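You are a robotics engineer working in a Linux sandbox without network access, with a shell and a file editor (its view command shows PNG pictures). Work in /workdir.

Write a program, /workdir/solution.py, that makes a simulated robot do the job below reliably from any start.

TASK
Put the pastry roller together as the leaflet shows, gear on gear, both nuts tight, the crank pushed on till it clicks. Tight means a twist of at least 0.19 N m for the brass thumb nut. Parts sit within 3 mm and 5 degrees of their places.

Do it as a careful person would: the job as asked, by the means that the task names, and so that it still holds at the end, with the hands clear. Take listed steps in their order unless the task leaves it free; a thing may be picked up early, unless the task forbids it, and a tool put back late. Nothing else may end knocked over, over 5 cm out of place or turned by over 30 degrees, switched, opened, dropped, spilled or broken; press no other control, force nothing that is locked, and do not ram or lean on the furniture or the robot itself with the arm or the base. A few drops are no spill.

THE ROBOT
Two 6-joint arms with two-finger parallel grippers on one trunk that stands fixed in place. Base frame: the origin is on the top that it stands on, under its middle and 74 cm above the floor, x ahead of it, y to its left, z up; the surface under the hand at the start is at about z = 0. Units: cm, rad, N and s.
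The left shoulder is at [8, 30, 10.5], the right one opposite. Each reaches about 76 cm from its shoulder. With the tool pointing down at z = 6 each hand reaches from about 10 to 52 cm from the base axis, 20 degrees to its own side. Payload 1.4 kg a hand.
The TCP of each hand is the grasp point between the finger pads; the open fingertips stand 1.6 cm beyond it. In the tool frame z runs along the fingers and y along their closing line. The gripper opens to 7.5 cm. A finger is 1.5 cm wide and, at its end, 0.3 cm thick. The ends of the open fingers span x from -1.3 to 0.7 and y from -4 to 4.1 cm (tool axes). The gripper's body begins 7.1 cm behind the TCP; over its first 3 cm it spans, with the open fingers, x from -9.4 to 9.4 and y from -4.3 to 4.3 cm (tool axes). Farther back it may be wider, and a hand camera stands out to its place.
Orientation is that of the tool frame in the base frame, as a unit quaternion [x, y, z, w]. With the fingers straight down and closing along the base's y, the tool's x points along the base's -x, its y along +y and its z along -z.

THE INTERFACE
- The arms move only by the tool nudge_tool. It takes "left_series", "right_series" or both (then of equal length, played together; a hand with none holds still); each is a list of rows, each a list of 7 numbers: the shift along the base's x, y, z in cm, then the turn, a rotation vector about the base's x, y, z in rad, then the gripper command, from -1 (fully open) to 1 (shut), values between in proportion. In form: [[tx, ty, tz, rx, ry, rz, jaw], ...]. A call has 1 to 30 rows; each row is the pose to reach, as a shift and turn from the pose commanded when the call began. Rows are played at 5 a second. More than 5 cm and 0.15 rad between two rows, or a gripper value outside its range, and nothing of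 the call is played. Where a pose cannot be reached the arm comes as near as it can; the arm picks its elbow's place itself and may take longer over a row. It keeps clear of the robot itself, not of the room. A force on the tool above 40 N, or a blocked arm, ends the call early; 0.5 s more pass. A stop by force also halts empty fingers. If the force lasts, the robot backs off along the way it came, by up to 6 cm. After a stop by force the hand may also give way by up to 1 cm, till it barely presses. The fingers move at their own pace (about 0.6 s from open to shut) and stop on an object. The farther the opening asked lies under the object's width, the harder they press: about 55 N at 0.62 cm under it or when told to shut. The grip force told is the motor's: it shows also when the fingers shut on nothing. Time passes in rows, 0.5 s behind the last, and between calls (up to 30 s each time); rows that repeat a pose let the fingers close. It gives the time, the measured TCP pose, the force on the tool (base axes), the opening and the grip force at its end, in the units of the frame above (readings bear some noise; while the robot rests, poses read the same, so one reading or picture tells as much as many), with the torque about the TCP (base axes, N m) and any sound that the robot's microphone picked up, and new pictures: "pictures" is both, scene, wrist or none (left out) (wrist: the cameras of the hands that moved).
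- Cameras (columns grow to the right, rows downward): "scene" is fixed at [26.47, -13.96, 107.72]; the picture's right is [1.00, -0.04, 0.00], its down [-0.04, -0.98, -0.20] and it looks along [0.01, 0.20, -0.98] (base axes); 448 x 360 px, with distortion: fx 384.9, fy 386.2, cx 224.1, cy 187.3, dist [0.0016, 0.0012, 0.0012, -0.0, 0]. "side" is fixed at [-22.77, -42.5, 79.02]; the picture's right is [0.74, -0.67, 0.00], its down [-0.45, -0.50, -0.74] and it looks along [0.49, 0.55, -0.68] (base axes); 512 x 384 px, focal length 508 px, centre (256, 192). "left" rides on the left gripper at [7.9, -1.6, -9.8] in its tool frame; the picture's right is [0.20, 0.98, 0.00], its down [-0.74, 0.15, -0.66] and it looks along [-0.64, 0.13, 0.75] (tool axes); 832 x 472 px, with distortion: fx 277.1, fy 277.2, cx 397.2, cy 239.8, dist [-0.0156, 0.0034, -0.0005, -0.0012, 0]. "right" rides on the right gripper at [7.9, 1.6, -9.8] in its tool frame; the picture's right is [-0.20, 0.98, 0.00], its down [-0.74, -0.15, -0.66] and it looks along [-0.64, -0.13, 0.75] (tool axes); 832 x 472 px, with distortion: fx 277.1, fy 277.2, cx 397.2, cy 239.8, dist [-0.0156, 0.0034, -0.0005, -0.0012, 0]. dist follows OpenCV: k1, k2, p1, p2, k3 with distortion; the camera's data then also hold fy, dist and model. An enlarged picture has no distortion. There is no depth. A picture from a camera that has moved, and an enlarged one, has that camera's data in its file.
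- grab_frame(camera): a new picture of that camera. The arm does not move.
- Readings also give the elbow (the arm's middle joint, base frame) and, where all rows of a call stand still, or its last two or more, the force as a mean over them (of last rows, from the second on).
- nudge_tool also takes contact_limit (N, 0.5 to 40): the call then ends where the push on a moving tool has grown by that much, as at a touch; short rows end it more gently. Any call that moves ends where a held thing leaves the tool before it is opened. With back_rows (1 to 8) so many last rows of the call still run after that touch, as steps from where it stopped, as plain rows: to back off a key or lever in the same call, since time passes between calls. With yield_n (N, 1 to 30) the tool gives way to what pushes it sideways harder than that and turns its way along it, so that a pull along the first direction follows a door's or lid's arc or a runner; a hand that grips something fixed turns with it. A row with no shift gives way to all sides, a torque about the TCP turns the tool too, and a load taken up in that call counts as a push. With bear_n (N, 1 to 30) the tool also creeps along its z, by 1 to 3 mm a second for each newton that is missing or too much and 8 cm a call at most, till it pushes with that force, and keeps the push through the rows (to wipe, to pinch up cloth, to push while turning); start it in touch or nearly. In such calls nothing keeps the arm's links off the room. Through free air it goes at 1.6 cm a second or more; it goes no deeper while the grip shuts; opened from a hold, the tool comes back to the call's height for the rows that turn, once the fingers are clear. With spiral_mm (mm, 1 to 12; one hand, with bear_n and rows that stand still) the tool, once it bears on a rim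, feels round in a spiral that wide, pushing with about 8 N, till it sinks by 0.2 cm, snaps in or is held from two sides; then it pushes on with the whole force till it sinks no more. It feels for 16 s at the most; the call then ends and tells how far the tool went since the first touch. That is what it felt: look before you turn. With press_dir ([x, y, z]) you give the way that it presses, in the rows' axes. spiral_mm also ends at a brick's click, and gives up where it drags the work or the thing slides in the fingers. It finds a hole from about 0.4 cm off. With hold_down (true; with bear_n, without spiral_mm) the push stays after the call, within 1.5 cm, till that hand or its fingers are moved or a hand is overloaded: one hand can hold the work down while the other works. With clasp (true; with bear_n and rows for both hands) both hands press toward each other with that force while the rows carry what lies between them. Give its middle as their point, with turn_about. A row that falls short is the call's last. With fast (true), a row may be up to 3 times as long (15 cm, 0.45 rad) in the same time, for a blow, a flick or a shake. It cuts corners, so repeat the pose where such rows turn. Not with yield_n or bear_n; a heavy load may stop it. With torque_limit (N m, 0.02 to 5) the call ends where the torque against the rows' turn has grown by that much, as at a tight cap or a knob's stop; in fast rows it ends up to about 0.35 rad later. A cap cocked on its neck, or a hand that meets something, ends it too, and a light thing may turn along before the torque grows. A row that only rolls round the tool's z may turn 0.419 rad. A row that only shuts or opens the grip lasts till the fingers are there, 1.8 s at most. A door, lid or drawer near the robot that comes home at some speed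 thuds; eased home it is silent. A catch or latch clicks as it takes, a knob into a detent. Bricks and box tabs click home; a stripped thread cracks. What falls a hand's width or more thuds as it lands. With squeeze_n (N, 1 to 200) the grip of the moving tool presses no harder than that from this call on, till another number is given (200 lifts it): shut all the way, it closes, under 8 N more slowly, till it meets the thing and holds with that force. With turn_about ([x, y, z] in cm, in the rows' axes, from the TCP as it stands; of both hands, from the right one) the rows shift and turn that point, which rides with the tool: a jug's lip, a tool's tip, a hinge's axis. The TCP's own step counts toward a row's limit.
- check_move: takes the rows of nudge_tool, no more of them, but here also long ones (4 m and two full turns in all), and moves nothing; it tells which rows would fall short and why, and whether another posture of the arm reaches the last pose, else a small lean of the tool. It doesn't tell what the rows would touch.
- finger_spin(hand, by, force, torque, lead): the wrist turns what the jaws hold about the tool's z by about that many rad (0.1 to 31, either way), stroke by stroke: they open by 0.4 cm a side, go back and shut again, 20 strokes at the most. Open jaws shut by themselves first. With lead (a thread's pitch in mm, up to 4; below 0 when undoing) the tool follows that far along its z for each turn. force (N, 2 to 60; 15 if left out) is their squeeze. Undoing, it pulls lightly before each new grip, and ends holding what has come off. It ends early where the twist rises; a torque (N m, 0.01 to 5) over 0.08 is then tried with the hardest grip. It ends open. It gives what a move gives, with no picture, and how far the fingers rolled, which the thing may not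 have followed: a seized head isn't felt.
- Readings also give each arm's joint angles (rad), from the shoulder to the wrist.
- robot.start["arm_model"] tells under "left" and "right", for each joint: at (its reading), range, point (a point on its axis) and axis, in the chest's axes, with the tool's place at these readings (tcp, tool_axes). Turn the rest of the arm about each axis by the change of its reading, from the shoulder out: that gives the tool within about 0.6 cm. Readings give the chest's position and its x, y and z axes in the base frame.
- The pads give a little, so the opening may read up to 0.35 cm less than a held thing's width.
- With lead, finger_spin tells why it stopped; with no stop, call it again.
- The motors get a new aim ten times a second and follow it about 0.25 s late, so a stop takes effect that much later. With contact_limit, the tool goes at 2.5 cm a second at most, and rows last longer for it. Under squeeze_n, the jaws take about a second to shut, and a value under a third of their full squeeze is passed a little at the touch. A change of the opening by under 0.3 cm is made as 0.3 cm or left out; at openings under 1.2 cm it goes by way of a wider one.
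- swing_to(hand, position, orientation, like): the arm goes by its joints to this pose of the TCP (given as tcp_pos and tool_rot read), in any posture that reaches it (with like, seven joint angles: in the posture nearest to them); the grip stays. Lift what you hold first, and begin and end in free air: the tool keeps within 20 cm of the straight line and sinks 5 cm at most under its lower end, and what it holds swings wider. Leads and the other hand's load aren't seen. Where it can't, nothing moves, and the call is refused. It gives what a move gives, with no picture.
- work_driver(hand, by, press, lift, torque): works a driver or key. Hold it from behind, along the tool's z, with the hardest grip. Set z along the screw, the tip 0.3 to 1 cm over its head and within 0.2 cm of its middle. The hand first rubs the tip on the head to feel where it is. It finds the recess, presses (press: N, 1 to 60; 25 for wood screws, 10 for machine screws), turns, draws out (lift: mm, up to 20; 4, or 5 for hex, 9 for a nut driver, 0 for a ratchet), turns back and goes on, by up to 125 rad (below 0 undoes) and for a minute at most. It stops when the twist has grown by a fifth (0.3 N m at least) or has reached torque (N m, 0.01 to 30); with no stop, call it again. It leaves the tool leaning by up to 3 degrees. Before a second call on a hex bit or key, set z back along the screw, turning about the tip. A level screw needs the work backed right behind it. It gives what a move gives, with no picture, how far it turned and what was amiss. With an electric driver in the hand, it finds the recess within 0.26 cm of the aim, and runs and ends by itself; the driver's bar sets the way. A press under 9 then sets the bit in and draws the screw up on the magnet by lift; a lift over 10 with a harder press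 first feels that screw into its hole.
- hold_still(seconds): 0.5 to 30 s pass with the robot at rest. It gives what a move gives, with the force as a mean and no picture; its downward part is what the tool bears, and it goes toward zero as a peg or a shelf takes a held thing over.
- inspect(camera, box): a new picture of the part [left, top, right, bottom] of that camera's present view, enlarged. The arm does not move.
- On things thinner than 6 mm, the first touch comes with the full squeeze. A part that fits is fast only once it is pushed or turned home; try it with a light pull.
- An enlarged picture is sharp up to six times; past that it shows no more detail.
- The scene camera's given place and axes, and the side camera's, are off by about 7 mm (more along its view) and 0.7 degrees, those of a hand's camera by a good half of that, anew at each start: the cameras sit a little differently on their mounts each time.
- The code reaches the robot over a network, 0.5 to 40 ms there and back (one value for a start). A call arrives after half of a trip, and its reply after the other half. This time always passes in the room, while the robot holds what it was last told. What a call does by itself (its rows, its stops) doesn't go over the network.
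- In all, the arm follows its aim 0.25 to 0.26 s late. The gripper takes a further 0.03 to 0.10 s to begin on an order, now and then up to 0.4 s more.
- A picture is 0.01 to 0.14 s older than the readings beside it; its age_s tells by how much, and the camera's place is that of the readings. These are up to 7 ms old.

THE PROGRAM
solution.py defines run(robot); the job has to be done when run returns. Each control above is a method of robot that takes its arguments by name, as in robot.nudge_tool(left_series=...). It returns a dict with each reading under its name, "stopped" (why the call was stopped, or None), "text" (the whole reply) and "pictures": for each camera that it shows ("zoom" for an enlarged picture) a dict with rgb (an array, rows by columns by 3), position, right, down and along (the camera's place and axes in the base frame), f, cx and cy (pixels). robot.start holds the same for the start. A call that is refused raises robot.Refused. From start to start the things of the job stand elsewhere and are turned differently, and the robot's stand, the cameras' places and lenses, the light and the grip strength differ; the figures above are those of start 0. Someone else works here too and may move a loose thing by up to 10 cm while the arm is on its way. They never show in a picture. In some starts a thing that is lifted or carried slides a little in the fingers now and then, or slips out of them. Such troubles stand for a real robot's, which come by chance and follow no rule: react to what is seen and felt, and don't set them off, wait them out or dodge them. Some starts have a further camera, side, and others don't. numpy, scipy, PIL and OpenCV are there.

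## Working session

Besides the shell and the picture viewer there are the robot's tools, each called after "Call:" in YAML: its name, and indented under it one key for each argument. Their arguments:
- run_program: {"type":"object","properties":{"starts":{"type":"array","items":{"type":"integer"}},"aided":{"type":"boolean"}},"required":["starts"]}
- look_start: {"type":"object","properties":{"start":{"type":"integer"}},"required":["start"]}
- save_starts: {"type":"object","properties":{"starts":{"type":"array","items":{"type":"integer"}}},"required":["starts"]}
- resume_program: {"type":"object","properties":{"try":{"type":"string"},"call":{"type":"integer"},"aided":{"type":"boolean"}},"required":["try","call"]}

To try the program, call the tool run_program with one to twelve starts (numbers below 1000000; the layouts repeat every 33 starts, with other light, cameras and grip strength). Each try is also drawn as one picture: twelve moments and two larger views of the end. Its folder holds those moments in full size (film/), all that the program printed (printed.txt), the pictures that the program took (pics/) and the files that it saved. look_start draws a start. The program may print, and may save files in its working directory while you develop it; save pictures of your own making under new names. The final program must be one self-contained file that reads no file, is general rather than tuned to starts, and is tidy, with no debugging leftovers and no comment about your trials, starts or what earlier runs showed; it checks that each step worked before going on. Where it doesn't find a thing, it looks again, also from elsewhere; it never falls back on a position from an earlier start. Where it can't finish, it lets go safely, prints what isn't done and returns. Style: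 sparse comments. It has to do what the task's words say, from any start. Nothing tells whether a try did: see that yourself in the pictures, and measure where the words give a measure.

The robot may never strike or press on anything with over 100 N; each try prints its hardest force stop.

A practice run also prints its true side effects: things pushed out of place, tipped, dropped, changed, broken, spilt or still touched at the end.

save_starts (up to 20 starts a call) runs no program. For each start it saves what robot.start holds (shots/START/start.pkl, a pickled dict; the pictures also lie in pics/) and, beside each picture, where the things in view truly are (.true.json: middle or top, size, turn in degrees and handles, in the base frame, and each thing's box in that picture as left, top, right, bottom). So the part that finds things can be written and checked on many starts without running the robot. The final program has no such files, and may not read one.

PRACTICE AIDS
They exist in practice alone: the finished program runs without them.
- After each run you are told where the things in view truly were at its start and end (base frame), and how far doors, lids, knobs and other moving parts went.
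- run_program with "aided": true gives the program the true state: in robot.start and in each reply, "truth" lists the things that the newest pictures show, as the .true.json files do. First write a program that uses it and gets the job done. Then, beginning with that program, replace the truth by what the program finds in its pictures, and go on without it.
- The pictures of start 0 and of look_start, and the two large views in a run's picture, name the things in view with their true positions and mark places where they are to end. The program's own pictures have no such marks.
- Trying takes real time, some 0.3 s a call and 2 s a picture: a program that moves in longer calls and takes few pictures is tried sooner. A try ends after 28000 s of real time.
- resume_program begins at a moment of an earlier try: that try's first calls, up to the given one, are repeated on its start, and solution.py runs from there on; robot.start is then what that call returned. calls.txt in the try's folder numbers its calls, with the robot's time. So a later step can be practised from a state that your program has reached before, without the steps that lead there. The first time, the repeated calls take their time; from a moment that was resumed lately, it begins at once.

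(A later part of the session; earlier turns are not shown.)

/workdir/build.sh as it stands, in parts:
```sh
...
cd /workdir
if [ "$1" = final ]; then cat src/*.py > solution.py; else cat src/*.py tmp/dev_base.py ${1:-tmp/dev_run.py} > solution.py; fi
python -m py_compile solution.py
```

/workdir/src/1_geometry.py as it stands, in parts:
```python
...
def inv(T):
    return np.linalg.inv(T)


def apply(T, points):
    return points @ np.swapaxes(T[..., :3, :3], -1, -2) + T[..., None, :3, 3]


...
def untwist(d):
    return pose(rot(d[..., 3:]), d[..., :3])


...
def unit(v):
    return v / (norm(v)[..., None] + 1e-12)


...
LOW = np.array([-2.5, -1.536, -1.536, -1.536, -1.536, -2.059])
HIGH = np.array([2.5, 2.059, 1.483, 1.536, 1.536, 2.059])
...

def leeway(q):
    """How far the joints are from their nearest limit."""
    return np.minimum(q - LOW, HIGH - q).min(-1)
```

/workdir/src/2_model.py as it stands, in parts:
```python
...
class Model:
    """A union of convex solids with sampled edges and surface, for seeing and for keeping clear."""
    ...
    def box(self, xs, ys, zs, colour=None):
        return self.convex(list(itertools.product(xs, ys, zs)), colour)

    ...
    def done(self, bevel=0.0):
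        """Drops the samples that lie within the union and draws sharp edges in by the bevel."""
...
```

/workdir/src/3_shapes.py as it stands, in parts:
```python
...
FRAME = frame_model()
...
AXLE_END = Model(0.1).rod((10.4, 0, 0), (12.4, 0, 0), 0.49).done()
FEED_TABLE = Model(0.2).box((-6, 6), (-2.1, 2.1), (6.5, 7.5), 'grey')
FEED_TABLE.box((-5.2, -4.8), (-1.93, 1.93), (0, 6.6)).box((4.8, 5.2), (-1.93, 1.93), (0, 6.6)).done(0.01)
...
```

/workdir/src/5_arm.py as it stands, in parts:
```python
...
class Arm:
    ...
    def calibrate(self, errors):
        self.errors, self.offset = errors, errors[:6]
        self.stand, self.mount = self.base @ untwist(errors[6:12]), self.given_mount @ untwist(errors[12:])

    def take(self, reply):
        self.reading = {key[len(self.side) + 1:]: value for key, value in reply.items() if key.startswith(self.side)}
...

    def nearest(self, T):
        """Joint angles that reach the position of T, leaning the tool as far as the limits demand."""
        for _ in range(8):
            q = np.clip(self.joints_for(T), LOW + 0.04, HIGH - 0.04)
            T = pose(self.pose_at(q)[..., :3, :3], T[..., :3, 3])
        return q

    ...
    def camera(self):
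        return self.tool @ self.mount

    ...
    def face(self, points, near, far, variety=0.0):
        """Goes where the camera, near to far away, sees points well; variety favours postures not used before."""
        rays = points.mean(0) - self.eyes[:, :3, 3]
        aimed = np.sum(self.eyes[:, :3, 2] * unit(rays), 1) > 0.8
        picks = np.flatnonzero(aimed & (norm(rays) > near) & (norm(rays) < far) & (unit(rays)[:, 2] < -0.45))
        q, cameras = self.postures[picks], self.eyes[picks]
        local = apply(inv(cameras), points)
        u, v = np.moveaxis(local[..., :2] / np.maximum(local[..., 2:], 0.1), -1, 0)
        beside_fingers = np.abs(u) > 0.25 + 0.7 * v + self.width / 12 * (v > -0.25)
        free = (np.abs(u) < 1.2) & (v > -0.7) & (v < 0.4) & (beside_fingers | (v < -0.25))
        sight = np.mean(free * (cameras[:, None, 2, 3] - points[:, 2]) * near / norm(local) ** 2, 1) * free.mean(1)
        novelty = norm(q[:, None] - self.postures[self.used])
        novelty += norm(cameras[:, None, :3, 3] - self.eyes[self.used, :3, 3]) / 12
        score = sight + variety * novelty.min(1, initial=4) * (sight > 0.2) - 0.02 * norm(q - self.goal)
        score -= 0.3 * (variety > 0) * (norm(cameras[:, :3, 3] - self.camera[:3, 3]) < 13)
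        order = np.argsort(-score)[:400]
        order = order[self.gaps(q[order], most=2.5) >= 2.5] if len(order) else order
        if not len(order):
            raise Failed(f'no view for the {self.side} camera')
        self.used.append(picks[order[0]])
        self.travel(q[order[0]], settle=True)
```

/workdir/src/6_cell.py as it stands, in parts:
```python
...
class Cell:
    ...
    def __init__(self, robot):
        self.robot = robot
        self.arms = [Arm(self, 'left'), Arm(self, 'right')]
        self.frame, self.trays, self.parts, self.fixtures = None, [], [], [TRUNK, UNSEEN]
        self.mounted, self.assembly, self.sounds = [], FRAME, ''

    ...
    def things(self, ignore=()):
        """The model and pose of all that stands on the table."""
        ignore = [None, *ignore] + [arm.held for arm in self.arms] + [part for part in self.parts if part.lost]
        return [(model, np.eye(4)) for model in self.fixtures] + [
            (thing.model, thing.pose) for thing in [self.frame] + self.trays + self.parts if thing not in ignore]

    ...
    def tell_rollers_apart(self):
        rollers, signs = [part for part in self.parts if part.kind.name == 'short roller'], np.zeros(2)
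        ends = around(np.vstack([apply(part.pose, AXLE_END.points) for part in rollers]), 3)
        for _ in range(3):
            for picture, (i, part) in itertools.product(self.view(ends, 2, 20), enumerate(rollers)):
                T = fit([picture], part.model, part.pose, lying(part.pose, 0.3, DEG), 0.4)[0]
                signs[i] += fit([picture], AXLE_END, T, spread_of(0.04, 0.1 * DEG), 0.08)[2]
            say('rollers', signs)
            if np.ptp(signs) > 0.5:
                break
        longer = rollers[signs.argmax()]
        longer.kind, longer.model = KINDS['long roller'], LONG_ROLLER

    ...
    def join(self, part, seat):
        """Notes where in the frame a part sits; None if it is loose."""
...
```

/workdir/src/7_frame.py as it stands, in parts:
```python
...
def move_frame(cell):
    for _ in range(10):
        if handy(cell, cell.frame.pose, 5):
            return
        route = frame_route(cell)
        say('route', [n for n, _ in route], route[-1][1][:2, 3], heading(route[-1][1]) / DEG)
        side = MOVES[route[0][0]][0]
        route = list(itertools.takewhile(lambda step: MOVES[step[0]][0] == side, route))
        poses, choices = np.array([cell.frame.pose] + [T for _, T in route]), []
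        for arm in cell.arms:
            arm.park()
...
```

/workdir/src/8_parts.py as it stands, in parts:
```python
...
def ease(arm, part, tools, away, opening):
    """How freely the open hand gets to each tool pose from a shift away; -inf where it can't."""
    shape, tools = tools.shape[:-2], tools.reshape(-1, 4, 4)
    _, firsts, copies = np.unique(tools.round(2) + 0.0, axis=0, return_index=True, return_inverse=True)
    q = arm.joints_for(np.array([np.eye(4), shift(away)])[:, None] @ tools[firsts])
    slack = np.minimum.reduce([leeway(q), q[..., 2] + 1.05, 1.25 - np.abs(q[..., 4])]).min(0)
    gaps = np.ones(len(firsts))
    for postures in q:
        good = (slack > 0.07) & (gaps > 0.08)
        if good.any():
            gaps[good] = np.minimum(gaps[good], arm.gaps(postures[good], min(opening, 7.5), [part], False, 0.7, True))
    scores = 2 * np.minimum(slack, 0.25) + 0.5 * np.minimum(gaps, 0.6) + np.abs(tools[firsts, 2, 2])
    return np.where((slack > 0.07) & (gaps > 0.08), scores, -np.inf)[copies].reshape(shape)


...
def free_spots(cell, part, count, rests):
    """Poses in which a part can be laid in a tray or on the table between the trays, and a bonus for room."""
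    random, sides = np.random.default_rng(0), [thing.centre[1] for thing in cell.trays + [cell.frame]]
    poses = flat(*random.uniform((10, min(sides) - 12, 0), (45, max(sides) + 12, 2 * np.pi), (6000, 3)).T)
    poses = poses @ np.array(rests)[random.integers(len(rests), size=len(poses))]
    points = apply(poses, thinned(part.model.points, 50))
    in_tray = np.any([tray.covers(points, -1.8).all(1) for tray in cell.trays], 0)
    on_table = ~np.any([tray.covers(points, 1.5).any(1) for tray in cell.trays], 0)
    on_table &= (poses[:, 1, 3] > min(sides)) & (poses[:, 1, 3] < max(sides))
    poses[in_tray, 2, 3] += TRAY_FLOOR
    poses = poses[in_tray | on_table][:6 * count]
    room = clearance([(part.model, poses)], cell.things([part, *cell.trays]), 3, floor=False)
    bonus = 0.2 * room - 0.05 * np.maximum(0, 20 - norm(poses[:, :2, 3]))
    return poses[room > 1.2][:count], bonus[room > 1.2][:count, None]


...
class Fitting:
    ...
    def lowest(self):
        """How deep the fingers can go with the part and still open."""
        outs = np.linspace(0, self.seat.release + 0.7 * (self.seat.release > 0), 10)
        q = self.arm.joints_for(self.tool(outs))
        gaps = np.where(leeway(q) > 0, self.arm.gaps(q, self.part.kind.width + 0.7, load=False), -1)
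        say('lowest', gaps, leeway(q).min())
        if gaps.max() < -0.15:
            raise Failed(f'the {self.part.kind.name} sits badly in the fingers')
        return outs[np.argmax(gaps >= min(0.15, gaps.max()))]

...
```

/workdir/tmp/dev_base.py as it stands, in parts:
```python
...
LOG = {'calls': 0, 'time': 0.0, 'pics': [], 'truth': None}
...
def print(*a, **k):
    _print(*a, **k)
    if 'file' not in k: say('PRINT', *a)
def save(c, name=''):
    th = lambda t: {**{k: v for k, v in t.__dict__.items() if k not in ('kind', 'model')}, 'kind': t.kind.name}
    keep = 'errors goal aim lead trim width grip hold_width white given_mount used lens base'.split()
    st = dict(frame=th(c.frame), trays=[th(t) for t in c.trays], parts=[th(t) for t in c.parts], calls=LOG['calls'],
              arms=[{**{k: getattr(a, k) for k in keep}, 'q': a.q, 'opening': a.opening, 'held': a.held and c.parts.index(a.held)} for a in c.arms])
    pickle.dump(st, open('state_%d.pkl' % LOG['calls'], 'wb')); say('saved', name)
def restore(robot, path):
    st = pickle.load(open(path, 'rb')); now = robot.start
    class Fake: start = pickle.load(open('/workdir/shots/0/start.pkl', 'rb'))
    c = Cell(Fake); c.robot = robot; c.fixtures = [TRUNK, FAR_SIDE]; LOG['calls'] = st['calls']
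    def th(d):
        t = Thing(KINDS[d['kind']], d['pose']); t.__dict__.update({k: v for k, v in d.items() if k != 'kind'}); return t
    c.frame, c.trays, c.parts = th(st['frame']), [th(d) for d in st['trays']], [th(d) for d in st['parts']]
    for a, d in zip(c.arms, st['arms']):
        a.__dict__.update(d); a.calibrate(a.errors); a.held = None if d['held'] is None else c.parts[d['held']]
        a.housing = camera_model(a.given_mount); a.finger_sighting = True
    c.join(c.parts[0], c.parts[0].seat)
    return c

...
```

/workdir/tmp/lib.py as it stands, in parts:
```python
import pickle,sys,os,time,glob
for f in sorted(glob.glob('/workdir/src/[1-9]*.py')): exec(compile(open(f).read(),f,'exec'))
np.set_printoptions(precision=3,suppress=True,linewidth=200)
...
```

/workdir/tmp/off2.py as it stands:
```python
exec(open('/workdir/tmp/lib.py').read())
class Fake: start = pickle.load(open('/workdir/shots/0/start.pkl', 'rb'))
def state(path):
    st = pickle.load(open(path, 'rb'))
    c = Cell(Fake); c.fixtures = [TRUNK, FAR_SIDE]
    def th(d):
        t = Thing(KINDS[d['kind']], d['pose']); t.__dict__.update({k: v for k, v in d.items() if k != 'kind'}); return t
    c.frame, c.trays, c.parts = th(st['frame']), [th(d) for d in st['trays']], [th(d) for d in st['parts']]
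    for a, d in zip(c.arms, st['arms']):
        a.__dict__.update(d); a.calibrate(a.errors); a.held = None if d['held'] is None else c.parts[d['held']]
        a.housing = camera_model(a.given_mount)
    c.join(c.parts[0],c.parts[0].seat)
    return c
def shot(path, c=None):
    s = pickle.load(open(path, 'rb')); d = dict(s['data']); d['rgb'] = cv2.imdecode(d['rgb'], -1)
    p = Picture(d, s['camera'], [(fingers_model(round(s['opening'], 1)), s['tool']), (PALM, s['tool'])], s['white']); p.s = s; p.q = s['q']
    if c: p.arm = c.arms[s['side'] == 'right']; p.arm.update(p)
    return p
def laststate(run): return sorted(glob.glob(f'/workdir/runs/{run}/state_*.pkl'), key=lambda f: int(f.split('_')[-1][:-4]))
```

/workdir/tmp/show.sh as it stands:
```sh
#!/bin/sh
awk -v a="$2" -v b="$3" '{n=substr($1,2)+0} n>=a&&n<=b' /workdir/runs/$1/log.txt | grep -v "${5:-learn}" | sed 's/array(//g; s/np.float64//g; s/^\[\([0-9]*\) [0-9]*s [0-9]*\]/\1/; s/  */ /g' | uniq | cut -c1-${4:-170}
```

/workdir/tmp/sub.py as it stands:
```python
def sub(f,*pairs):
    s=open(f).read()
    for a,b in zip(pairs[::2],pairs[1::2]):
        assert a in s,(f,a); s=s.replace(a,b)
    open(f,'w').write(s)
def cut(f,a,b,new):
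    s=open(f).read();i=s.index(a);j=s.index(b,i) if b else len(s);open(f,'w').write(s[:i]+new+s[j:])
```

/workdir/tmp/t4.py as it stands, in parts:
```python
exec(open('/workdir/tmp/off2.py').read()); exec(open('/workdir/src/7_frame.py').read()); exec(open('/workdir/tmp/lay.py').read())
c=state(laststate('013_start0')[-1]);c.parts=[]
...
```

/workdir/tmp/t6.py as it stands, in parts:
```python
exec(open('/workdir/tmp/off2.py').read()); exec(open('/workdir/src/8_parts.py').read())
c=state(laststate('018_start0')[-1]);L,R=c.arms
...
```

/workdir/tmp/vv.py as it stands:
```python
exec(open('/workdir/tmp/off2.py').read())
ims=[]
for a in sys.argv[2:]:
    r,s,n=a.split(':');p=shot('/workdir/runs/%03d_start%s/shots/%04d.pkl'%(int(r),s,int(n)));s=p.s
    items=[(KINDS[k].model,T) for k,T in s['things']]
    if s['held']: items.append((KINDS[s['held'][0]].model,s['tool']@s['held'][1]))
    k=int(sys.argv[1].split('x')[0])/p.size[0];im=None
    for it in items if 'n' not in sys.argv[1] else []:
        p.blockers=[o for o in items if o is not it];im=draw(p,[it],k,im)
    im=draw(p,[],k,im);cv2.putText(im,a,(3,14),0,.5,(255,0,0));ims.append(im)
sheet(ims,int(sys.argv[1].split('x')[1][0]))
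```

```bash
cd /workdir; cat src/4_vision.py
```

```text
# ------------------------------------------------------------------ vision

COLOURS = {
    'green': lambda r, g, b: (g - r - 0.12) / 0.12,
    'red': lambda r, g, b: (r - g - 0.3) / 0.15,
    'brass': lambda r, g, b: np.maximum((g - b - 0.26) / 0.15, np.minimum((g - 5.3) / 0.15, 0.7)),
    'wood': lambda r, g, b: (r - b - 0.22) / 0.12,
    'black': lambda r, g, b: (4.65 - np.maximum(r, g)) / 0.25,
    'grey': lambda r, g, b: np.minimum((0.11 + b - (r + g) / 2) / 0.13, (0.22 - np.abs(r - g)) / 0.1) * (g > 4.3),
    'steel': lambda r, g, b: np.minimum((0.24 - np.abs(r - b)) / 0.1, (0.22 - np.abs(r - g)) / 0.1),
}


class Picture:
    """An undistorted picture with its camera. hand and blockers: (model, pose) pairs that hide things."""

    def __init__(self, data, camera=None, hand=(), white=(1, 1, 1)):
        self.rgb = (data['rgb'] * (np.mean(white) / np.array(white))).astype(np.float32)
        self.f = np.array([data['f'], data.get('fy', data['f'])])
        self.c = np.array([data['cx'], data['cy']])
        if data.get('dist') is not None:
            K = np.array([[self.f[0], 0, self.c[0] - 0.5], [0, self.f[1], self.c[1] - 0.5], Z])
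            maps = cv2.initUndistortRectifyMap(K, np.array(data['dist'], float), None, K,
                                               self.rgb.shape[1::-1], cv2.CV_32FC1)
            self.rgb = cv2.remap(self.rgb, *maps, cv2.INTER_CUBIC, borderMode=cv2.BORDER_REPLICATE).clip(0)
        if camera is None:
            u, _, v = np.linalg.svd(np.array([data['right'], data['down'], data['along']]).T)
            camera = pose(u @ v, data['position'])
        self.camera, self.hand, self.blockers, self.explained = camera, list(hand), [], []
        self.size = np.array(self.rgb.shape[1::-1])
        self.cache = {}

    def project(self, points):
        """Pixels of points given in the camera's frame."""
        return self.f * points[..., :2] / np.maximum(points[..., 2:], 1) + self.c

    def inside(self, pixels, border=3):
        return np.all((pixels > border) & (pixels < self.size - border), -1)

    def scale(self, point):
        """Pixels per cm at a point."""
        return self.f[0] / max(4, apply(inv(self.camera), point[None])[0, 2])

    def layer(self, kind, level):
        """A map of the picture, shrunk by 2 ** level."""
        if (kind, level) not in self.cache:
            if kind == 'rgb':
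                size = np.round(self.size / 2 ** level).astype(int)
                image = cv2.GaussianBlur(cv2.resize(self.rgb, size, interpolation=cv2.INTER_AREA), (0, 0), 0.7)
            elif kind == 'edges':
                image = np.log(self.layer('rgb', level) + 25)
                slope = cv2.Sobel(image, -1, 1, 0) / 4 + 1j * cv2.Sobel(image, -1, 0, 1) / 4
                doubled = np.sum(slope ** 2, -1)
                doubled /= np.abs(doubled) + 0.08 ** 2
                image = cv2.GaussianBlur(np.dstack([doubled.real, doubled.imag]).astype(np.float32), (0, 0), 0.9)
            elif kind == 'open':
                image = np.ones(self.layer('rgb', level).shape[:2], np.float32)
                for model, T in self.hand + self.explained:
                    for corners in model.corners[:1 if model is PALM else None]:
                        pixels = self.project(apply(inv(self.camera) @ T, corners)) / 2 ** level
                        cv2.fillConvexPoly(image, cv2.convexHull(pixels.astype(np.int32)), 0)
                image = cv2.erode(image, np.ones((5, 5) if self.explained else (3, 3)))
            else:
                image = COLOURS[kind](*np.moveaxis(np.log(self.layer('rgb', level) + 10), -1, 0)).clip(0, 1)
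            self.cache[kind, level] = image
        return self.cache[kind, level]

    def explain(self, things):
        """Keeps what the picture shows of these things from counting as a sign of others."""
        self.explained = [(thing.model, thing.pose) for thing in things]
        self.cache.pop(('open', 1), None)

    def sample(self, kind, level, pixels):
        image = self.layer(kind, level)
        at = (pixels * (np.array(image.shape[1::-1]) / self.size) - 0.5).astype(np.float32)
        values = cv2.remap(image, at.reshape(len(at), -1, 2), None, cv2.INTER_LINEAR,
                           borderMode=cv2.BORDER_REPLICATE)
        return values.reshape(pixels.shape[:-1] + image.shape[2:])

    def hidden(self, points):
        """Whether a blocker stands before points of the base frame."""
        hidden, eye = np.zeros(len(points), bool), self.camera[:3, 3]
        for model, T in self.hand + self.blockers:
            own = apply(inv(T), np.vstack([eye, points]))
            rays = own[1:] - own[0]
            along = np.clip(rays @ (model.centre - own[0]) / np.sum(rays ** 2, 1), 0, 1)
            near = ~hidden & (norm(own[0] + along[:, None] * rays - model.centre) < model.radius + 0.2)
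            if near.any():
                hidden[near] = model.hides(own[0], own[1:][near], model.halo)
        return hidden

    def visible(self, model, T):
        """The edge points of a model that can be seen, with their tangents, in its own frame."""
        eye = (inv(T) @ self.camera)[:3, 3]
        points, seen = outline(model.edges, eye, model.contour)
        local = apply(inv(self.camera) @ T, points)
        seen &= self.inside(self.project(local)) & (local[:, 2] > 2)
        seen[seen] = ~model.hides(eye, points[seen], -0.02 - model.bevel)
        seen[seen] = ~self.hidden(apply(T, points[seen]))
        return points[seen], model.edges[seen, 3:6]

    def normals(self, M, points, tangents):
        """Pixels and picture normals of edge points; M takes them to the camera's frame."""
        pixels = self.project(apply(M, points))
        along = unit(self.project(apply(M, points + 0.01 * tangents)) - pixels)
        return pixels, np.stack([-along[..., 1], along[..., 0]], -1)

    def nearest_edges(self, pixels, normals, reach):
        """How far along each normal the likeliest edge lies, in pixels, and how clear it is."""
        level = int(np.clip(np.log2(reach / 3.5), 0, 4))
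        step = 2.0 ** level
        offsets = np.arange(-np.ceil(reach / step) - 2, np.ceil(reach / step) + 2.1, 0.5) * step
        sideways = np.array([-1.5, 0, 1.5])[:, None] * step * (normals[:, None, ::-1] * [1, -1])
        profile = self.sample('rgb', level, (pixels[:, None] + offsets[:, None] * normals[:, None])[:, :, None]
                              + sideways[:, None]).mean(2)
        slope = norm(profile[:, 4:] - profile[:, :-4])
        contrast = (slope / (profile[:, 2:-2].mean(-1) + 25))[:, 1:-1]
        before, here, after, offsets = slope[:, :-2], slope[:, 1:-1], slope[:, 2:], offsets[3:-3]
        merit = ((here >= before) & (here > after)) * np.sqrt(contrast.clip(0, 0.5)) * np.exp(-(offsets / reach) ** 2)
        best = np.arange(len(pixels)), merit.argmax(1)
        fine = (before - after)[best] / np.minimum((before - 2 * here + after)[best], -1e-6)
        clear = np.clip((contrast[best] - 0.04) / 0.15, 0, 1) * (merit[best] > 0)
        return offsets[best[1]] + 0.25 * step * fine, clear


def edge_equations(picture, model, T, reach):
    """Linear equations for a step of the pose that brings its edges onto the picture's."""
    points, tangents = picture.visible(model, T)
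    if len(points) < 8:
        return None
    M = inv(picture.camera) @ T
    pixels, normals = picture.normals(M, points, tangents)
    local = apply(M, points)
    scale = picture.f[0] / np.median(local[:, 2])
    reach = max(2.0, reach * scale)
    misses, clear = picture.nearest_edges(pixels, normals, reach)
    pull = np.c_[normals, -np.sum(normals * local[:, :2], 1) / local[:, 2]] * picture.f[0] / local[:, 2:] @ M[:3, :3]
    noise = np.hypot(max(0.35, reach / 8), 0.008 * scale)
    return np.c_[pull, np.cross(points, pull)] / noise, misses / noise, clear * min(1, 40 / len(points))


def fit(pictures, model, T, spread, reach, prior=None):
    """Pulls a model onto the edges of pictures. spread is the covariance about the prior pose.

    Returns the pose, what the pictures told of it (an information matrix) and the share of edges found."""
    prior, belief = T if prior is None else prior, np.linalg.inv(spread)
    finest = 2 / max(p.scale(apply(T, model.centre[None])[0]) for p in pictures)
    told, found = np.zeros((6, 6)), 0.0
    for reach in np.geomspace(max(reach, finest), finest, 3 + int(2.2 * np.log2(max(1, reach / finest)))):
        rows = [e for e in (edge_equations(p, model, T, reach) for p in pictures) if e]
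        if not rows:
            return T, told * 0, 0.0
        J, misses, clear = map(np.concatenate, zip(*rows))
        off, step = twist(inv(prior) @ T), np.zeros(6)
        for width in (6, 4, 3, 2, 2, 2):
            weights = clear / (1 + ((misses - J @ step) / width) ** 2) ** 2
            told = J.T * weights @ J
            step = np.linalg.solve(told + belief, J.T * weights @ misses - belief @ off)
        T = T @ untwist(step)
        found = weights.sum() / sum(min(40, len(r[1])) for r in rows)
    return T, told, found


def spread_of(shifts, turns, centre=(0, 0, 0), axes=AXES):
    """Covariance of a pose from standard deviations along and about given axes through a centre."""
    A = np.kron(np.eye(2), axes)
    A[:3, 3:] = np.cross(centre, axes.T).T
    return A @ np.diag(np.r_[np.ones(3) * shifts, np.ones(3) * turns] ** 2) @ A.T


def weight_of(told, shifts, turns):
    """Scales a pose's error to units of its noise: that of the fit, and some more."""
    return np.linalg.cholesky(inv(inv(told + 0.1 * np.eye(6)) + spread_of(shifts, turns))).T


def evidence(picture, model, poses, blur, samples=160):
    """For each pose: how well edges and colours agree, and the share of the model that is in view."""
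    edges, open_edges = (thinned(a, samples) for a in model.probes[0])
    skin, colours, open_skin = (thinned(a, samples // 2) for a in model.probes[1])
    seen = inv(picture.camera) @ poses
    centres = apply(seen, model.centre[None])[:, 0]
    near = picture.inside(picture.project(centres), -model.radius * picture.f[0] / norm(centres)[:, None])
    near, results = np.flatnonzero(near & (centres[:, 2] > 3)), np.zeros((3, len(poses)))
    if not len(near):
        return results
    level = int(np.clip(np.log2(blur * picture.f[0] / np.median(centres[near, 2])), 0, 4))
    for picks in batches(near, 50000 // samples):
        M = seen[picks]
        eyes = inv(M)[:, :3, 3]
        direction = ((eyes - model.centre) @ DIRECTIONS.T).argmax(1)
        points, facing = outline(edges, eyes, model.contour)
        facing &= open_edges.T[direction]
        pixels, n = picture.normals(M, points, edges[:, 3:6])
        weights = facing * picture.inside(pixels) * picture.sample('open', 1, pixels)
        field = picture.sample('edges', level, pixels)
        agree = field[..., 0] * (n[..., 0] ** 2 - n[..., 1] ** 2) + field[..., 1] * 2 * n[..., 0] * n[..., 1]
        edge = np.sum(agree * weights, 1) / np.maximum(weights.sum(1), 0.6 * facing.sum(1) + 1)
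        in_view = weights.sum(1) / (facing.sum(1) + 1e-6)
        pixels = picture.project(apply(M, skin[:, :3]))
        facing = open_skin.T[direction] & (colours != '')
        weights, shade = facing * picture.inside(pixels) * picture.sample('open', 1, pixels), 0
        for colour in set(colours) - {''}:
            shade = shade + np.sum((picture.sample(colour, level, pixels) * weights)[:, colours == colour], 1)
        results[:, picks] = edge, shade / np.maximum(weights.sum(1), 0.6 * facing.sum(1) + 1), in_view
    return results


def merit(pictures, model, poses, blur, samples=160):
    edge, shade, in_view = np.moveaxis([evidence(p, model, poses, blur, samples) for p in pictures], 1, 0)
    sharpness = np.array([1 / norm(poses[:, :3, 3] - p.camera[:3, 3]) for p in pictures])
    return np.average(edge + 0.4 * shade, 0, (in_view * sharpness) ** 2 + 1e-12)


def capture(pictures, model, T, spread, blur, tries=600, samples=160):
    """Random search about a pose, narrowing on what looks best."""
    random, mean, belief = np.random.default_rng(0), np.zeros(6), np.linalg.inv(spread)
    for share in (1, 0.8, 0.6, 0.45, 0.35):
        steps = mean + random.normal(size=(tries, 6)) @ np.linalg.cholesky(spread).T
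        steps[0] = mean
        merits = merit(pictures, model, T @ untwist(steps), blur * share, samples)
        best = steps[np.argsort(0.002 * np.sum(steps @ belief * steps, 1) - merits)[:tries // 25]]
        mean, spread = best[0], np.cov(best.T) * 0.7 + spread * 0.08
    return T @ untwist(mean)


def grid(xs, ys, step):
    return np.array(list(itertools.product(np.arange(*xs, step), np.arange(*ys, step))))


def beside(things, model, poses):
    """Those poses of a model that leave room for the things."""
    for thing in things:
        near = np.flatnonzero(norm(poses[:, :3, 3] - thing.centre) < thing.model.radius + 2 * model.radius)
        points = apply(inv(poses[near]), thinned(thing.points, 60))
        inside = np.all((points > model.low + 0.4) & (points < model.high - 0.4), -1)
        poses = np.delete(poses, near[inside.any(1)], 0)
    return poses


def search(pictures, kind, region, most, floor, taken=(), rests=None):
    """The likeliest distinct poses of a kind of thing in a region, best first. floor gives the height of spots."""
    spots, poses = grid(*region, kind.step), []
    for thing in taken:
        spots = spots[~thing.covers(spots, 0)]
    spots = np.c_[spots, np.zeros(len(spots)) + floor(spots)]
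    for rest in kind.rests if rests is None else rests:
        anchor = apply(rest, np.array([kind.anchor]))[0]
        shade, seen = 0, 0.2
        for picture in pictures:
            local = apply(inv(picture.camera), spots + anchor * Z)
            pixels = picture.project(local)[:, None]
            weight = (picture.inside(pixels) * picture.sample('open', 1, pixels))[:, 0] * (local[:, 2] > 3)
            shade, seen = shade + weight * picture.sample(kind.colour, 0, pixels)[:, 0], seen + weight
        picks = [i for i in np.argsort(-shade / seen)[:2000] if shade[i] > 0.15 * seen[i]]
        period = kind.period if abs(rest[2, 2]) > 0.9 else 2 * np.pi
        yaws = np.linspace(0, period, int(period * kind.model.radius / kind.step / 1.3) + 1, endpoint=False)
        poses += [shift(spots[picks]) @ turn(Z, yaw) @ shift(-anchor * [1, 1, 0]) @ rest for yaw in yaws if picks]
    poses, best = beside(taken, kind.model, np.vstack(poses)) if poses else [], []
    if not len(poses):
        return best
    for samples, blur, keep in ((60, 0.9, 1500), (160, 0.6, 300)):
        poses = poses[np.argsort(-merit(pictures, kind.model, poses, blur * kind.step, samples))[:keep]]
    for T in poses:
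        if len(best) < most and all(kind.apart(T, other) > 2.5 * kind.step for other in best):
            best.append(T)
    return best


def lying(T, shifts, yaw, height=0.25, tilt=0.7 * DEG):
    """The covariance of a thing that lies on a level top."""
    return spread_of((shifts, shifts, height), (tilt, tilt, yaw), axes=T[:3, :3].T)


def locate(pictures, kind, region, most, floor, taken=(), rests=None, blur=0.3, tilt=0.3 * DEG):
    """Things of a kind in a region, each with a score, best first."""
    things = []
    for picture in pictures:
        picture.explain([thing for thing in taken if thing.model.radius < 15])
    for start in search(pictures, kind, region, most, floor, taken, rests):
        uneven = np.ptp(floor(apply(start, kind.model.points))) / kind.model.radius / 2
        spread = lying(start, kind.step, 1.5 * kind.step / kind.model.radius, 0.15, tilt + min(uneven, 2 * DEG))
        T = capture(pictures, kind.model, start, spread, 2 * blur, 200)
        T, _, found = fit(pictures, kind.model, T, spread, blur)
        score = found + merit(pictures, kind.model, T[None], blur, 300)[0]
        if len(beside(taken, kind.model, T[None])):
            things.append(Thing(kind, T, score - 0.3 * max(0, abs(T[2, 3] - start[2, 3]) - 0.5)))
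    return sorted(things, key=lambda thing: -thing.score)


def around(points, margin):
    return np.c_[points.min(0) - margin, points.max(0) + margin][:2]
```

```bash
cd /workdir; tmp/show.sh 031_start19 290 313 260; grep " ALL" runs/031_start19/log.txt | head -1; grep "tray\|found short" runs/031_start19/log.txt | cut -c1-200; ls runs/031_start19/shots | awk '$1>"0300"&&$1<"0342"' | tr '\n' ' '; python tmp/vv.py 500x3n 31:19:317 31:19:330 31:19:333 31:19:336 31:19:338 31:19:340
```

```text
292 see_held 0.09666666666666666 0.73 [-0. 0.02 0.02 -0.04 -0.15 0.13] 147
292 see_frame [(0.55), (0.27)] [-0.01 0.03 -0.02 -0.08 -0.18 -0.16]
292 lowest [0.75 0.75 0.75 0.75 0.75 0.75 0.75 0.75 0.75 0.75] 0.44221245044393065
294 see_held 0.043333333333333335 0.74 [-0. 0. -0.01 -0.01 0.01 0.01] 149
294 see_frame [(0.44)] [ 0.1 -0.04 0.01 -0.31 -0.2 0.05]
295 before [-0.03 0.02 2.78]
296 after [-0.04 0.09 1.81] [2.4, -2.4, -1.9]
296 lowest [0.75 0.75 0.75 0.75 0.75 0.75 0.75 0.75 0.75 0.75] 0.4481755047526865
296 seated 0.0
297 after [-0.04 -0.09 -0.03] [2.5, -2.5, 1.1]
300 gauge short roller 0.8 [ 0.03 -0.05 0. -0. -0.02 0.03] [-0. 0.02 -0.05]
300 saved SEAT 7
300 FETCH pressure block left [0. 0.1 2.25] [-0. -0. -1.] [0. 0. 0.] ([ 21.41, -10.45]), (-80.9588075693426))
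302 confirm pressure block 0.68 0.7 [ 0.05 0.14 -0.18 0. -0. -0. ]
305 gripped 2.6 [-0.06 0.03 -0.01]
306 see_held 0.15 0.68 [ 0.02 -0.05 -0.04 -0.52 -0.12 -0.38] 90
310 see_held 0.1 0.67 [-0.01 0.01 0.01 0.09 0.17 -0.01] 114
311 laid [ 0.08 -0.27 0.88]
313 FETCH pressure block right [0. 0.07 2.23] [-0. -0.17 -0.98] [ 0. 0. 180.] False
[321 816s 1087]    ALL ler frame [28.1, 10.9, 7.8] y41 t0; s bearing [20.3, 6.8, 7.1] y-139 t0; s bearing [33.2, 17.9, 7.1] y-140 t0; cer block [33.2, 17.9, 9.9] y41 t0; cer block [20.3, 6.8, 9.9] y-139 t0; ure block [24.0, 30.6, 1.1] y-90 t0; ure block [21.3, -10.1, 1.6] y100 t23; le roller [27.3, 12.7, 7.4] y-49 t90; le roller [26.4, 12.0, 11.2] y-49 t90; eed table [30.6, 7.8, 5.3] y-139 t0; cheek cap [41.5, 43.6, 1.0] y-90 t0; cheek cap [41.5, 37.8, 1.0] y-90 t0; crank [38.9, -25.3, 1.5] y-3 t90; thumb nut [38.0, 31.0, 1.2] y-90 t0; thumb nut [44.5, 31.0, 1.2] y-90 t0
[57 194s 232] tray [(array([34.34, 37.14,  0.28]), np.float64(1.41)), (array([34.34, 37.14,  0.28]), np.float64(1.41))]
[62 225s 344] tray [(array([ 31.17, -17.65,   0.27]), np.float64(1.21)), (array([ 31.3 , -17.82,   0.51]), np.float64(1.17))]
[62 225s 353] found short roller [(array([ 22.92, -16.41,   2.23]), array([-0., -0.,  1.]), 1.42)]
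[62 225s 370] found short roller [(array([ 29.9 , -16.7 ,   2.21]), array([-0.,  0.,  1.]), 1.31)]
0300.pkl 0302.pkl 0306.pkl 0310.pkl 0317.pkl 0327.pkl 0331.pkl 0333.pkl 0336.pkl 0338.pkl 0340.pkl Traceback (most recent call last):
  File "/workdir/tmp/vv.py", line 4, in <module>
    r,s,n=a.split(':');p=shot('/workdir/runs/%03d_start%s/shots/%04d.pkl'%(int(r),s,int(n)));s=p.s
                         ~~~~^^^^^^^^^^^^^^^^^^^^^^^^^^^^^^^^^^^^^^^^^^^^^^^^^^^^^^^^^^^^^^^
  File "<string>", line 15, in shot
FileNotFoundError: [Errno 2] No such file or directory: '/workdir/runs/031_start19/shots/0330.pkl'
```

```bash
cd /workdir; python tmp/vv.py 500x3n 31:19:310 31:19:317 31:19:331 31:19:333 31:19:336 31:19:338
```

```text
(no output)
```

View /workdir/tmp/a.png

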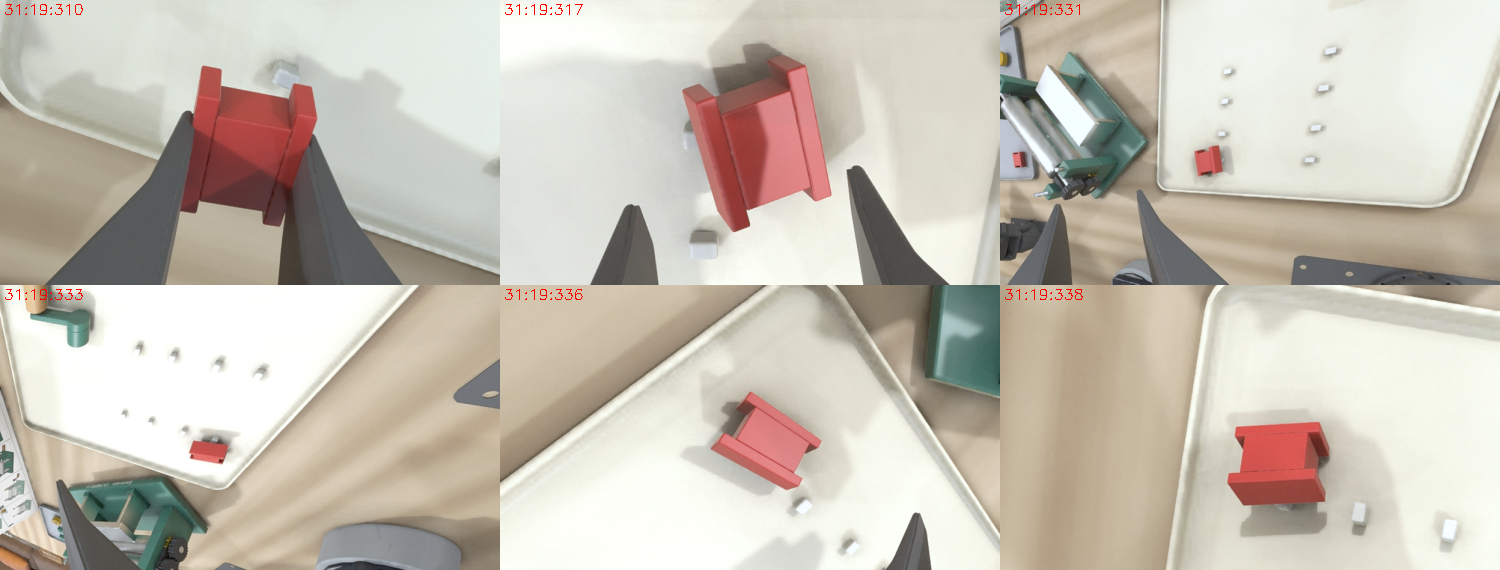

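```bash
cd /workdir; cat > tmp/q1.py <<'E'
from off2 import *
c=state(laststate('031_start19')[0])
p=shot('/workdir/runs/031_start19/shots/0331.pkl',c)
k=p.size[0]/500
px=np.array([(228,71),(226,101),(222,133),(330,51),(324,88),(316,128),(309,160)])*k
rays=np.c_[(px-p.c)/p.f,np.ones(len(px))]@p.camera[:3,:3].T
P=p.camera[:3,3]+rays*((1.0-p.camera[2,3])/rays[:,2:])
print(P)
for r in c.parts:
    if 'roller' in r.kind.name: print(apply(inv(r.pose),P))
E
cd tmp; python q1.py
```

```text
[[ 31.617 -11.872   1.   ]
 [ 28.358 -11.79    1.   ]
 [ 24.695 -11.482   1.   ]
 [ 31.106 -20.797   1.   ]
 [ 27.851 -20.704   1.   ]
 [ 24.08  -20.476   1.   ]
 [ 20.829 -20.229   1.   ]]
[[-5.411  8.5   -1.232]
 [-5.356  5.24  -1.232]
 [-5.509  1.567 -1.234]
 [ 3.528  8.364 -1.228]
 [ 3.572  5.108 -1.229]
 [ 3.503  1.331 -1.23 ]
 [ 3.393 -1.928 -1.231]]
[[-5.404  1.517 -1.211]
 [-5.35  -1.743 -1.21 ]
 [-5.505 -5.416 -1.208]
 [ 3.535  1.377 -1.21 ]
 [ 3.578 -1.879 -1.208]
 [ 3.507 -5.656 -1.207]
 [ 3.395 -8.915 -1.206]]
```

```bash
cd /workdir; grep -h " laid" runs/03[01]_start*/log.txt | sed 's/.*laid//' | awk '{print $NF}' | tr -d ']' | sort -n | tr '\n' ' '; cp -r src tmp/src_bak6; cat > tmp/ed.py <<'E'
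from sub import *
S='/workdir/src/'
sub(S+'1_geometry.py', '''

def leeway(q):
    """How far the joints are from their nearest limit."""
    return np.minimum(q - LOW, HIGH - q).min(-1)
''', '')
sub(S+'5_arm.py', '''untwist(errors[12:])
''', '''untwist(errors[12:])
        self.low, self.high = LOW - np.minimum(self.offset + 0.03, 0), HIGH - np.maximum(self.offset - 0.03, 0)
''', '''    def nearest(self, T):''', '''    def leeway(self, q):
        """How far the joints are from their nearest limit."""
        return np.minimum(q - self.low, self.high - q).min(-1)

    def nearest(self, T):''', 'LOW + 0.04, HIGH - 0.04', 'self.low + 0.04, self.high - 0.04',
"aimed = np.sum(self.eyes[:, :3, 2] * unit(rays), 1) > 0.8", "aimed = (np.sum(self.eyes[:, :3, 2] * unit(rays), 1) > 0.8) & (self.leeway(self.postures) > 0.03)")
sub(S+'7_frame.py', 'leeway(', 'arm.leeway(', 'for _ in range(10):\n        if handy', 'for _ in range(16):\n        if handy')
sub(S+'8_parts.py', '[leeway(q)', '[arm.leeway(q)', 'where(leeway(q)', 'where(self.arm.leeway(q)', 'gaps, leeway(q)', 'gaps, self.arm.leeway(q)')
sub(S+'9_fasten.py', 'leeway(', 'arm.leeway(')
E
cd tmp; python ed.py; grep -n "leeway" ../src/*.py | cut -c1-150
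```

```text
           0.06 0.09 0.13 0.13 0.14 0.15 0.15 0.16 0.17 0.17 0.18 0.19 0.21 0.21 0.22 0.22 0.23 0.23 0.23 0.24 0.25 0.25 0.26 0.26 0.26 0.27 0.27 0.28 0.28 0.28 0.29 0.29 0.29 0.29 0.31 0.31 0.31 0.32 0.32 0.33 0.33 0.33 0.33 0.33 0.33 0.34 0.34 0.34 0.36 0.38 0.43 0.45 0.45 0.45 0.46 0.49 0.49 0.53 0.66 0.73 0.83 0.85 0.86 0.88 ../src/5_arm.py:55:    def leeway(self, q):
../src/5_arm.py:253:        aimed = (np.sum(self.eyes[:, :3, 2] * unit(rays), 1) > 0.8) & (self.leeway(self.postures) > 0.03)
../src/7_frame.py:95:            count = np.argmin(np.r_[(arm.leeway(q) > 0.1) & (arm.gaps(q, 7.5, [cell.frame]) > 1), False])
../src/7_frame.py:97:                choices.append((count + np.minimum(arm.leeway(q[:count]), 0.3).min() - 0.4 * norm(grip[:2, 2]),
../src/8_parts.py:10:    slack = np.minimum.reduce([arm.leeway(q), q[..., 2] + 1.05, 1.25 - np.abs(q[..., 4])]).min(0)
../src/8_parts.py:263:        gaps = np.where(self.arm.leeway(q) > 0, self.arm.gaps(q, self.part.kind.width + 0.7, load=False), -1)
../src/8_parts.py:264:        say('lowest', gaps, self.arm.leeway(q).min())
../src/9_fasten.py:12:    good = arm.leeway(arm.joints_for(T @ turn(Z, yaws) @ NUT_HOLD)) > 0.05
```

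```bash
cd /workdir; for f in runs/03[01]_start*/log.txt; do grep "FETCH\| laid" $f | grep -B1 " laid" | paste -sd' ' | sed 's/\(laid \[[^]]*\]\)/\1\n/g' | awk -v f=$f '{z=$NF; if(z=="]") z=$(NF-1); gsub("]","",z); if(z+0>0.5) print f, $0}' | sed 's/array(//g; s/np.float64//g; s/  */ /g' | cut -c1-250; done
```

```text
runs/030_start1/log.txt [669 1582s 2402] FETCH crank right [4.53 4.4 0.98] [ 0.17 0. -0.98] [30. 0. 0.] False [691 1642s 2479] laid [-0.02 0.12 0.86]
runs/030_start1/log.txt [734 1764s 2597] FETCH crank right [4.53 4.4 0.98] [ 0.17 0. -0.98] [30. 0. 0.] False [757 1830s 2669] laid [-0.28 -0.05 0.53]
runs/030_start42/log.txt -- [283 732s 952] FETCH short roller right [-0. 0. 0.6] [ 0. 0. -1.] [-30. 0. 0.] ([ 30.3, -17.3]), (-8.808127766344649)) [294 764s 995] laid [0.12 0.08 0.73]
runs/030_start57/log.txt [283 727s 959] FETCH spacer left [-0. -0.47 3.28] [ 0. 0.17 -0.98] [ 0. 0. 180.] False [313 813s 1118] laid [0.62 0.04 0.85]
runs/030_start57/log.txt -- [372 976s 1359] FETCH short roller right [ 0. -0. 0.6] [-0. 0. -1.] [-30. 0. 0.] ([ 28.39, -20.56]), (-60.87343330052659)) [383 1010s 1399] laid [0.5 0.08 0.83]
runs/031_start19/log.txt -- [300 758s 1028] FETCH pressure block left [0. 0.1 2.25] [-0. -0. -1.] [0. 0. 0.] ([ 21.41, -10.45]), (-80.9588075693426)) [311 793s 1066] laid [ 0.08 -0.27 0.88]
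runs/031_start47/log.txt -- [647 1505s 2180] FETCH crank right [4.7 4.4 1. ] [ 0. 0. -1.] [0. 0. 0.] ([ 24.16, -16.03]), (32.671096422883885)) [658 1538s 2211] laid [0.07 0. 0.66]
```

```bash
cd /workdir; cat > tmp/ed.py <<'E'
from sub import *
S='/workdir/src/'
sub(S+'3_shapes.py', '''FEED_TABLE = Model(0.2).box((-6''', '''PEGS = Model(0.5).box((-6, -3), (-2, 2), (-1.8, -0.9)).box((3, 6), (-2, 2), (-1.8, -0.9)).done()  # round a roller
FEED_TABLE = Model(0.2).box((-6''')
sub(S+'6_cell.py', "self.mounted, self.assembly, self.sounds = [], FRAME, ''", "self.mounted, self.assembly, self.pegs, self.sounds = [], FRAME, [], ''",
"""        longer = rollers[signs.argmax()]
""", """        longer, self.pegs = rollers[signs.argmax()], [(PEGS, part.pose) for part in rollers]
""")
sub(S+'8_parts.py', "cell.things([part, *cell.trays]), 3", "cell.things([part, *cell.trays]) + cell.pegs, 3")
sub('dev_base.py', "calls=LOG['calls'],", "calls=LOG['calls'], pegs=[T for _, T in c.pegs],", "    c.join(c.parts[0], c.parts[0].seat)", "    c.join(c.parts[0], c.parts[0].seat); c.pegs = [(PEGS, T) for T in st.get('pegs', [])]")
sub('off2.py', "    c.join(c.parts[0],c.parts[0].seat)", "    c.join(c.parts[0], c.parts[0].seat); c.pegs = [(PEGS, T) for T in st.get('pegs', [])]")
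E
cd tmp; python ed.py; cat t9.py
```

```text
exec(open('/workdir/tmp/off2.py').read()); exec(open('/workdir/tmp/lay2.py').read())
say=lambda *a:0
c=state(laststate('026_start0')[0])
for a in c.arms: a.held=None;a.calibrate(randerr(a));a.q=a.goal=a.parked.copy()
for s in range(int(sys.argv[1]),33,2):
    t0=time.time();miss=fill(c,s);c.join(c.parts[0],None)
    for a in c.arms: a.calibrate(randerr(a))
    r=[] if handy(c,c.frame.pose,5) else frame_route(c)
    G=min([clearance([(FRAME,T[None])],c.things([c.frame]),3,False)[0] for _,T in r]+[3])
    if r: c.frame.pose=r[-1][1]
    for _ in range(50):
        e=np.random.normal(size=3)*[1,1,5*DEG]*float(sys.argv[2]);T=flat(*(c.frame.pose[:2,3]+e[:2]),heading(c.frame.pose)+e[2],FEET)
        if handy(c,T,5) and clearance([(FRAME,T[None])],c.things([c.frame]),2,False)[0]>.3: break
    c.frame.pose=T
    out=''
    for seat in SEATS:
        try:
            for n in range(5):
                part,arm,grip,twin,spot=plan(c,seat,[p for p in c.parts if p.kind is seat.kind and p.seat is None])
                out+=arm.side[0]
                if spot is None: break
                part.pose=spot
            if seat.kind.name=='nut': y=swing(arm,c.frame.pose@seat.pose);out+='%d'%((y[0]-y[-1])/DEG)
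        except Failed as e:
            out+='FAIL';part=[p for p in c.parts if p.kind is seat.kind and p.seat is None][0];twin=np.eye(4)
        c.join(part,seat.pose@twin);out+=' '
    print(s,c.frame.pose[:2,3].round(),round(heading(c.frame.pose)/DEG),len(r),'gap %.1f'%G,out,len(miss),round(time.time()-t0),flush=True)
```

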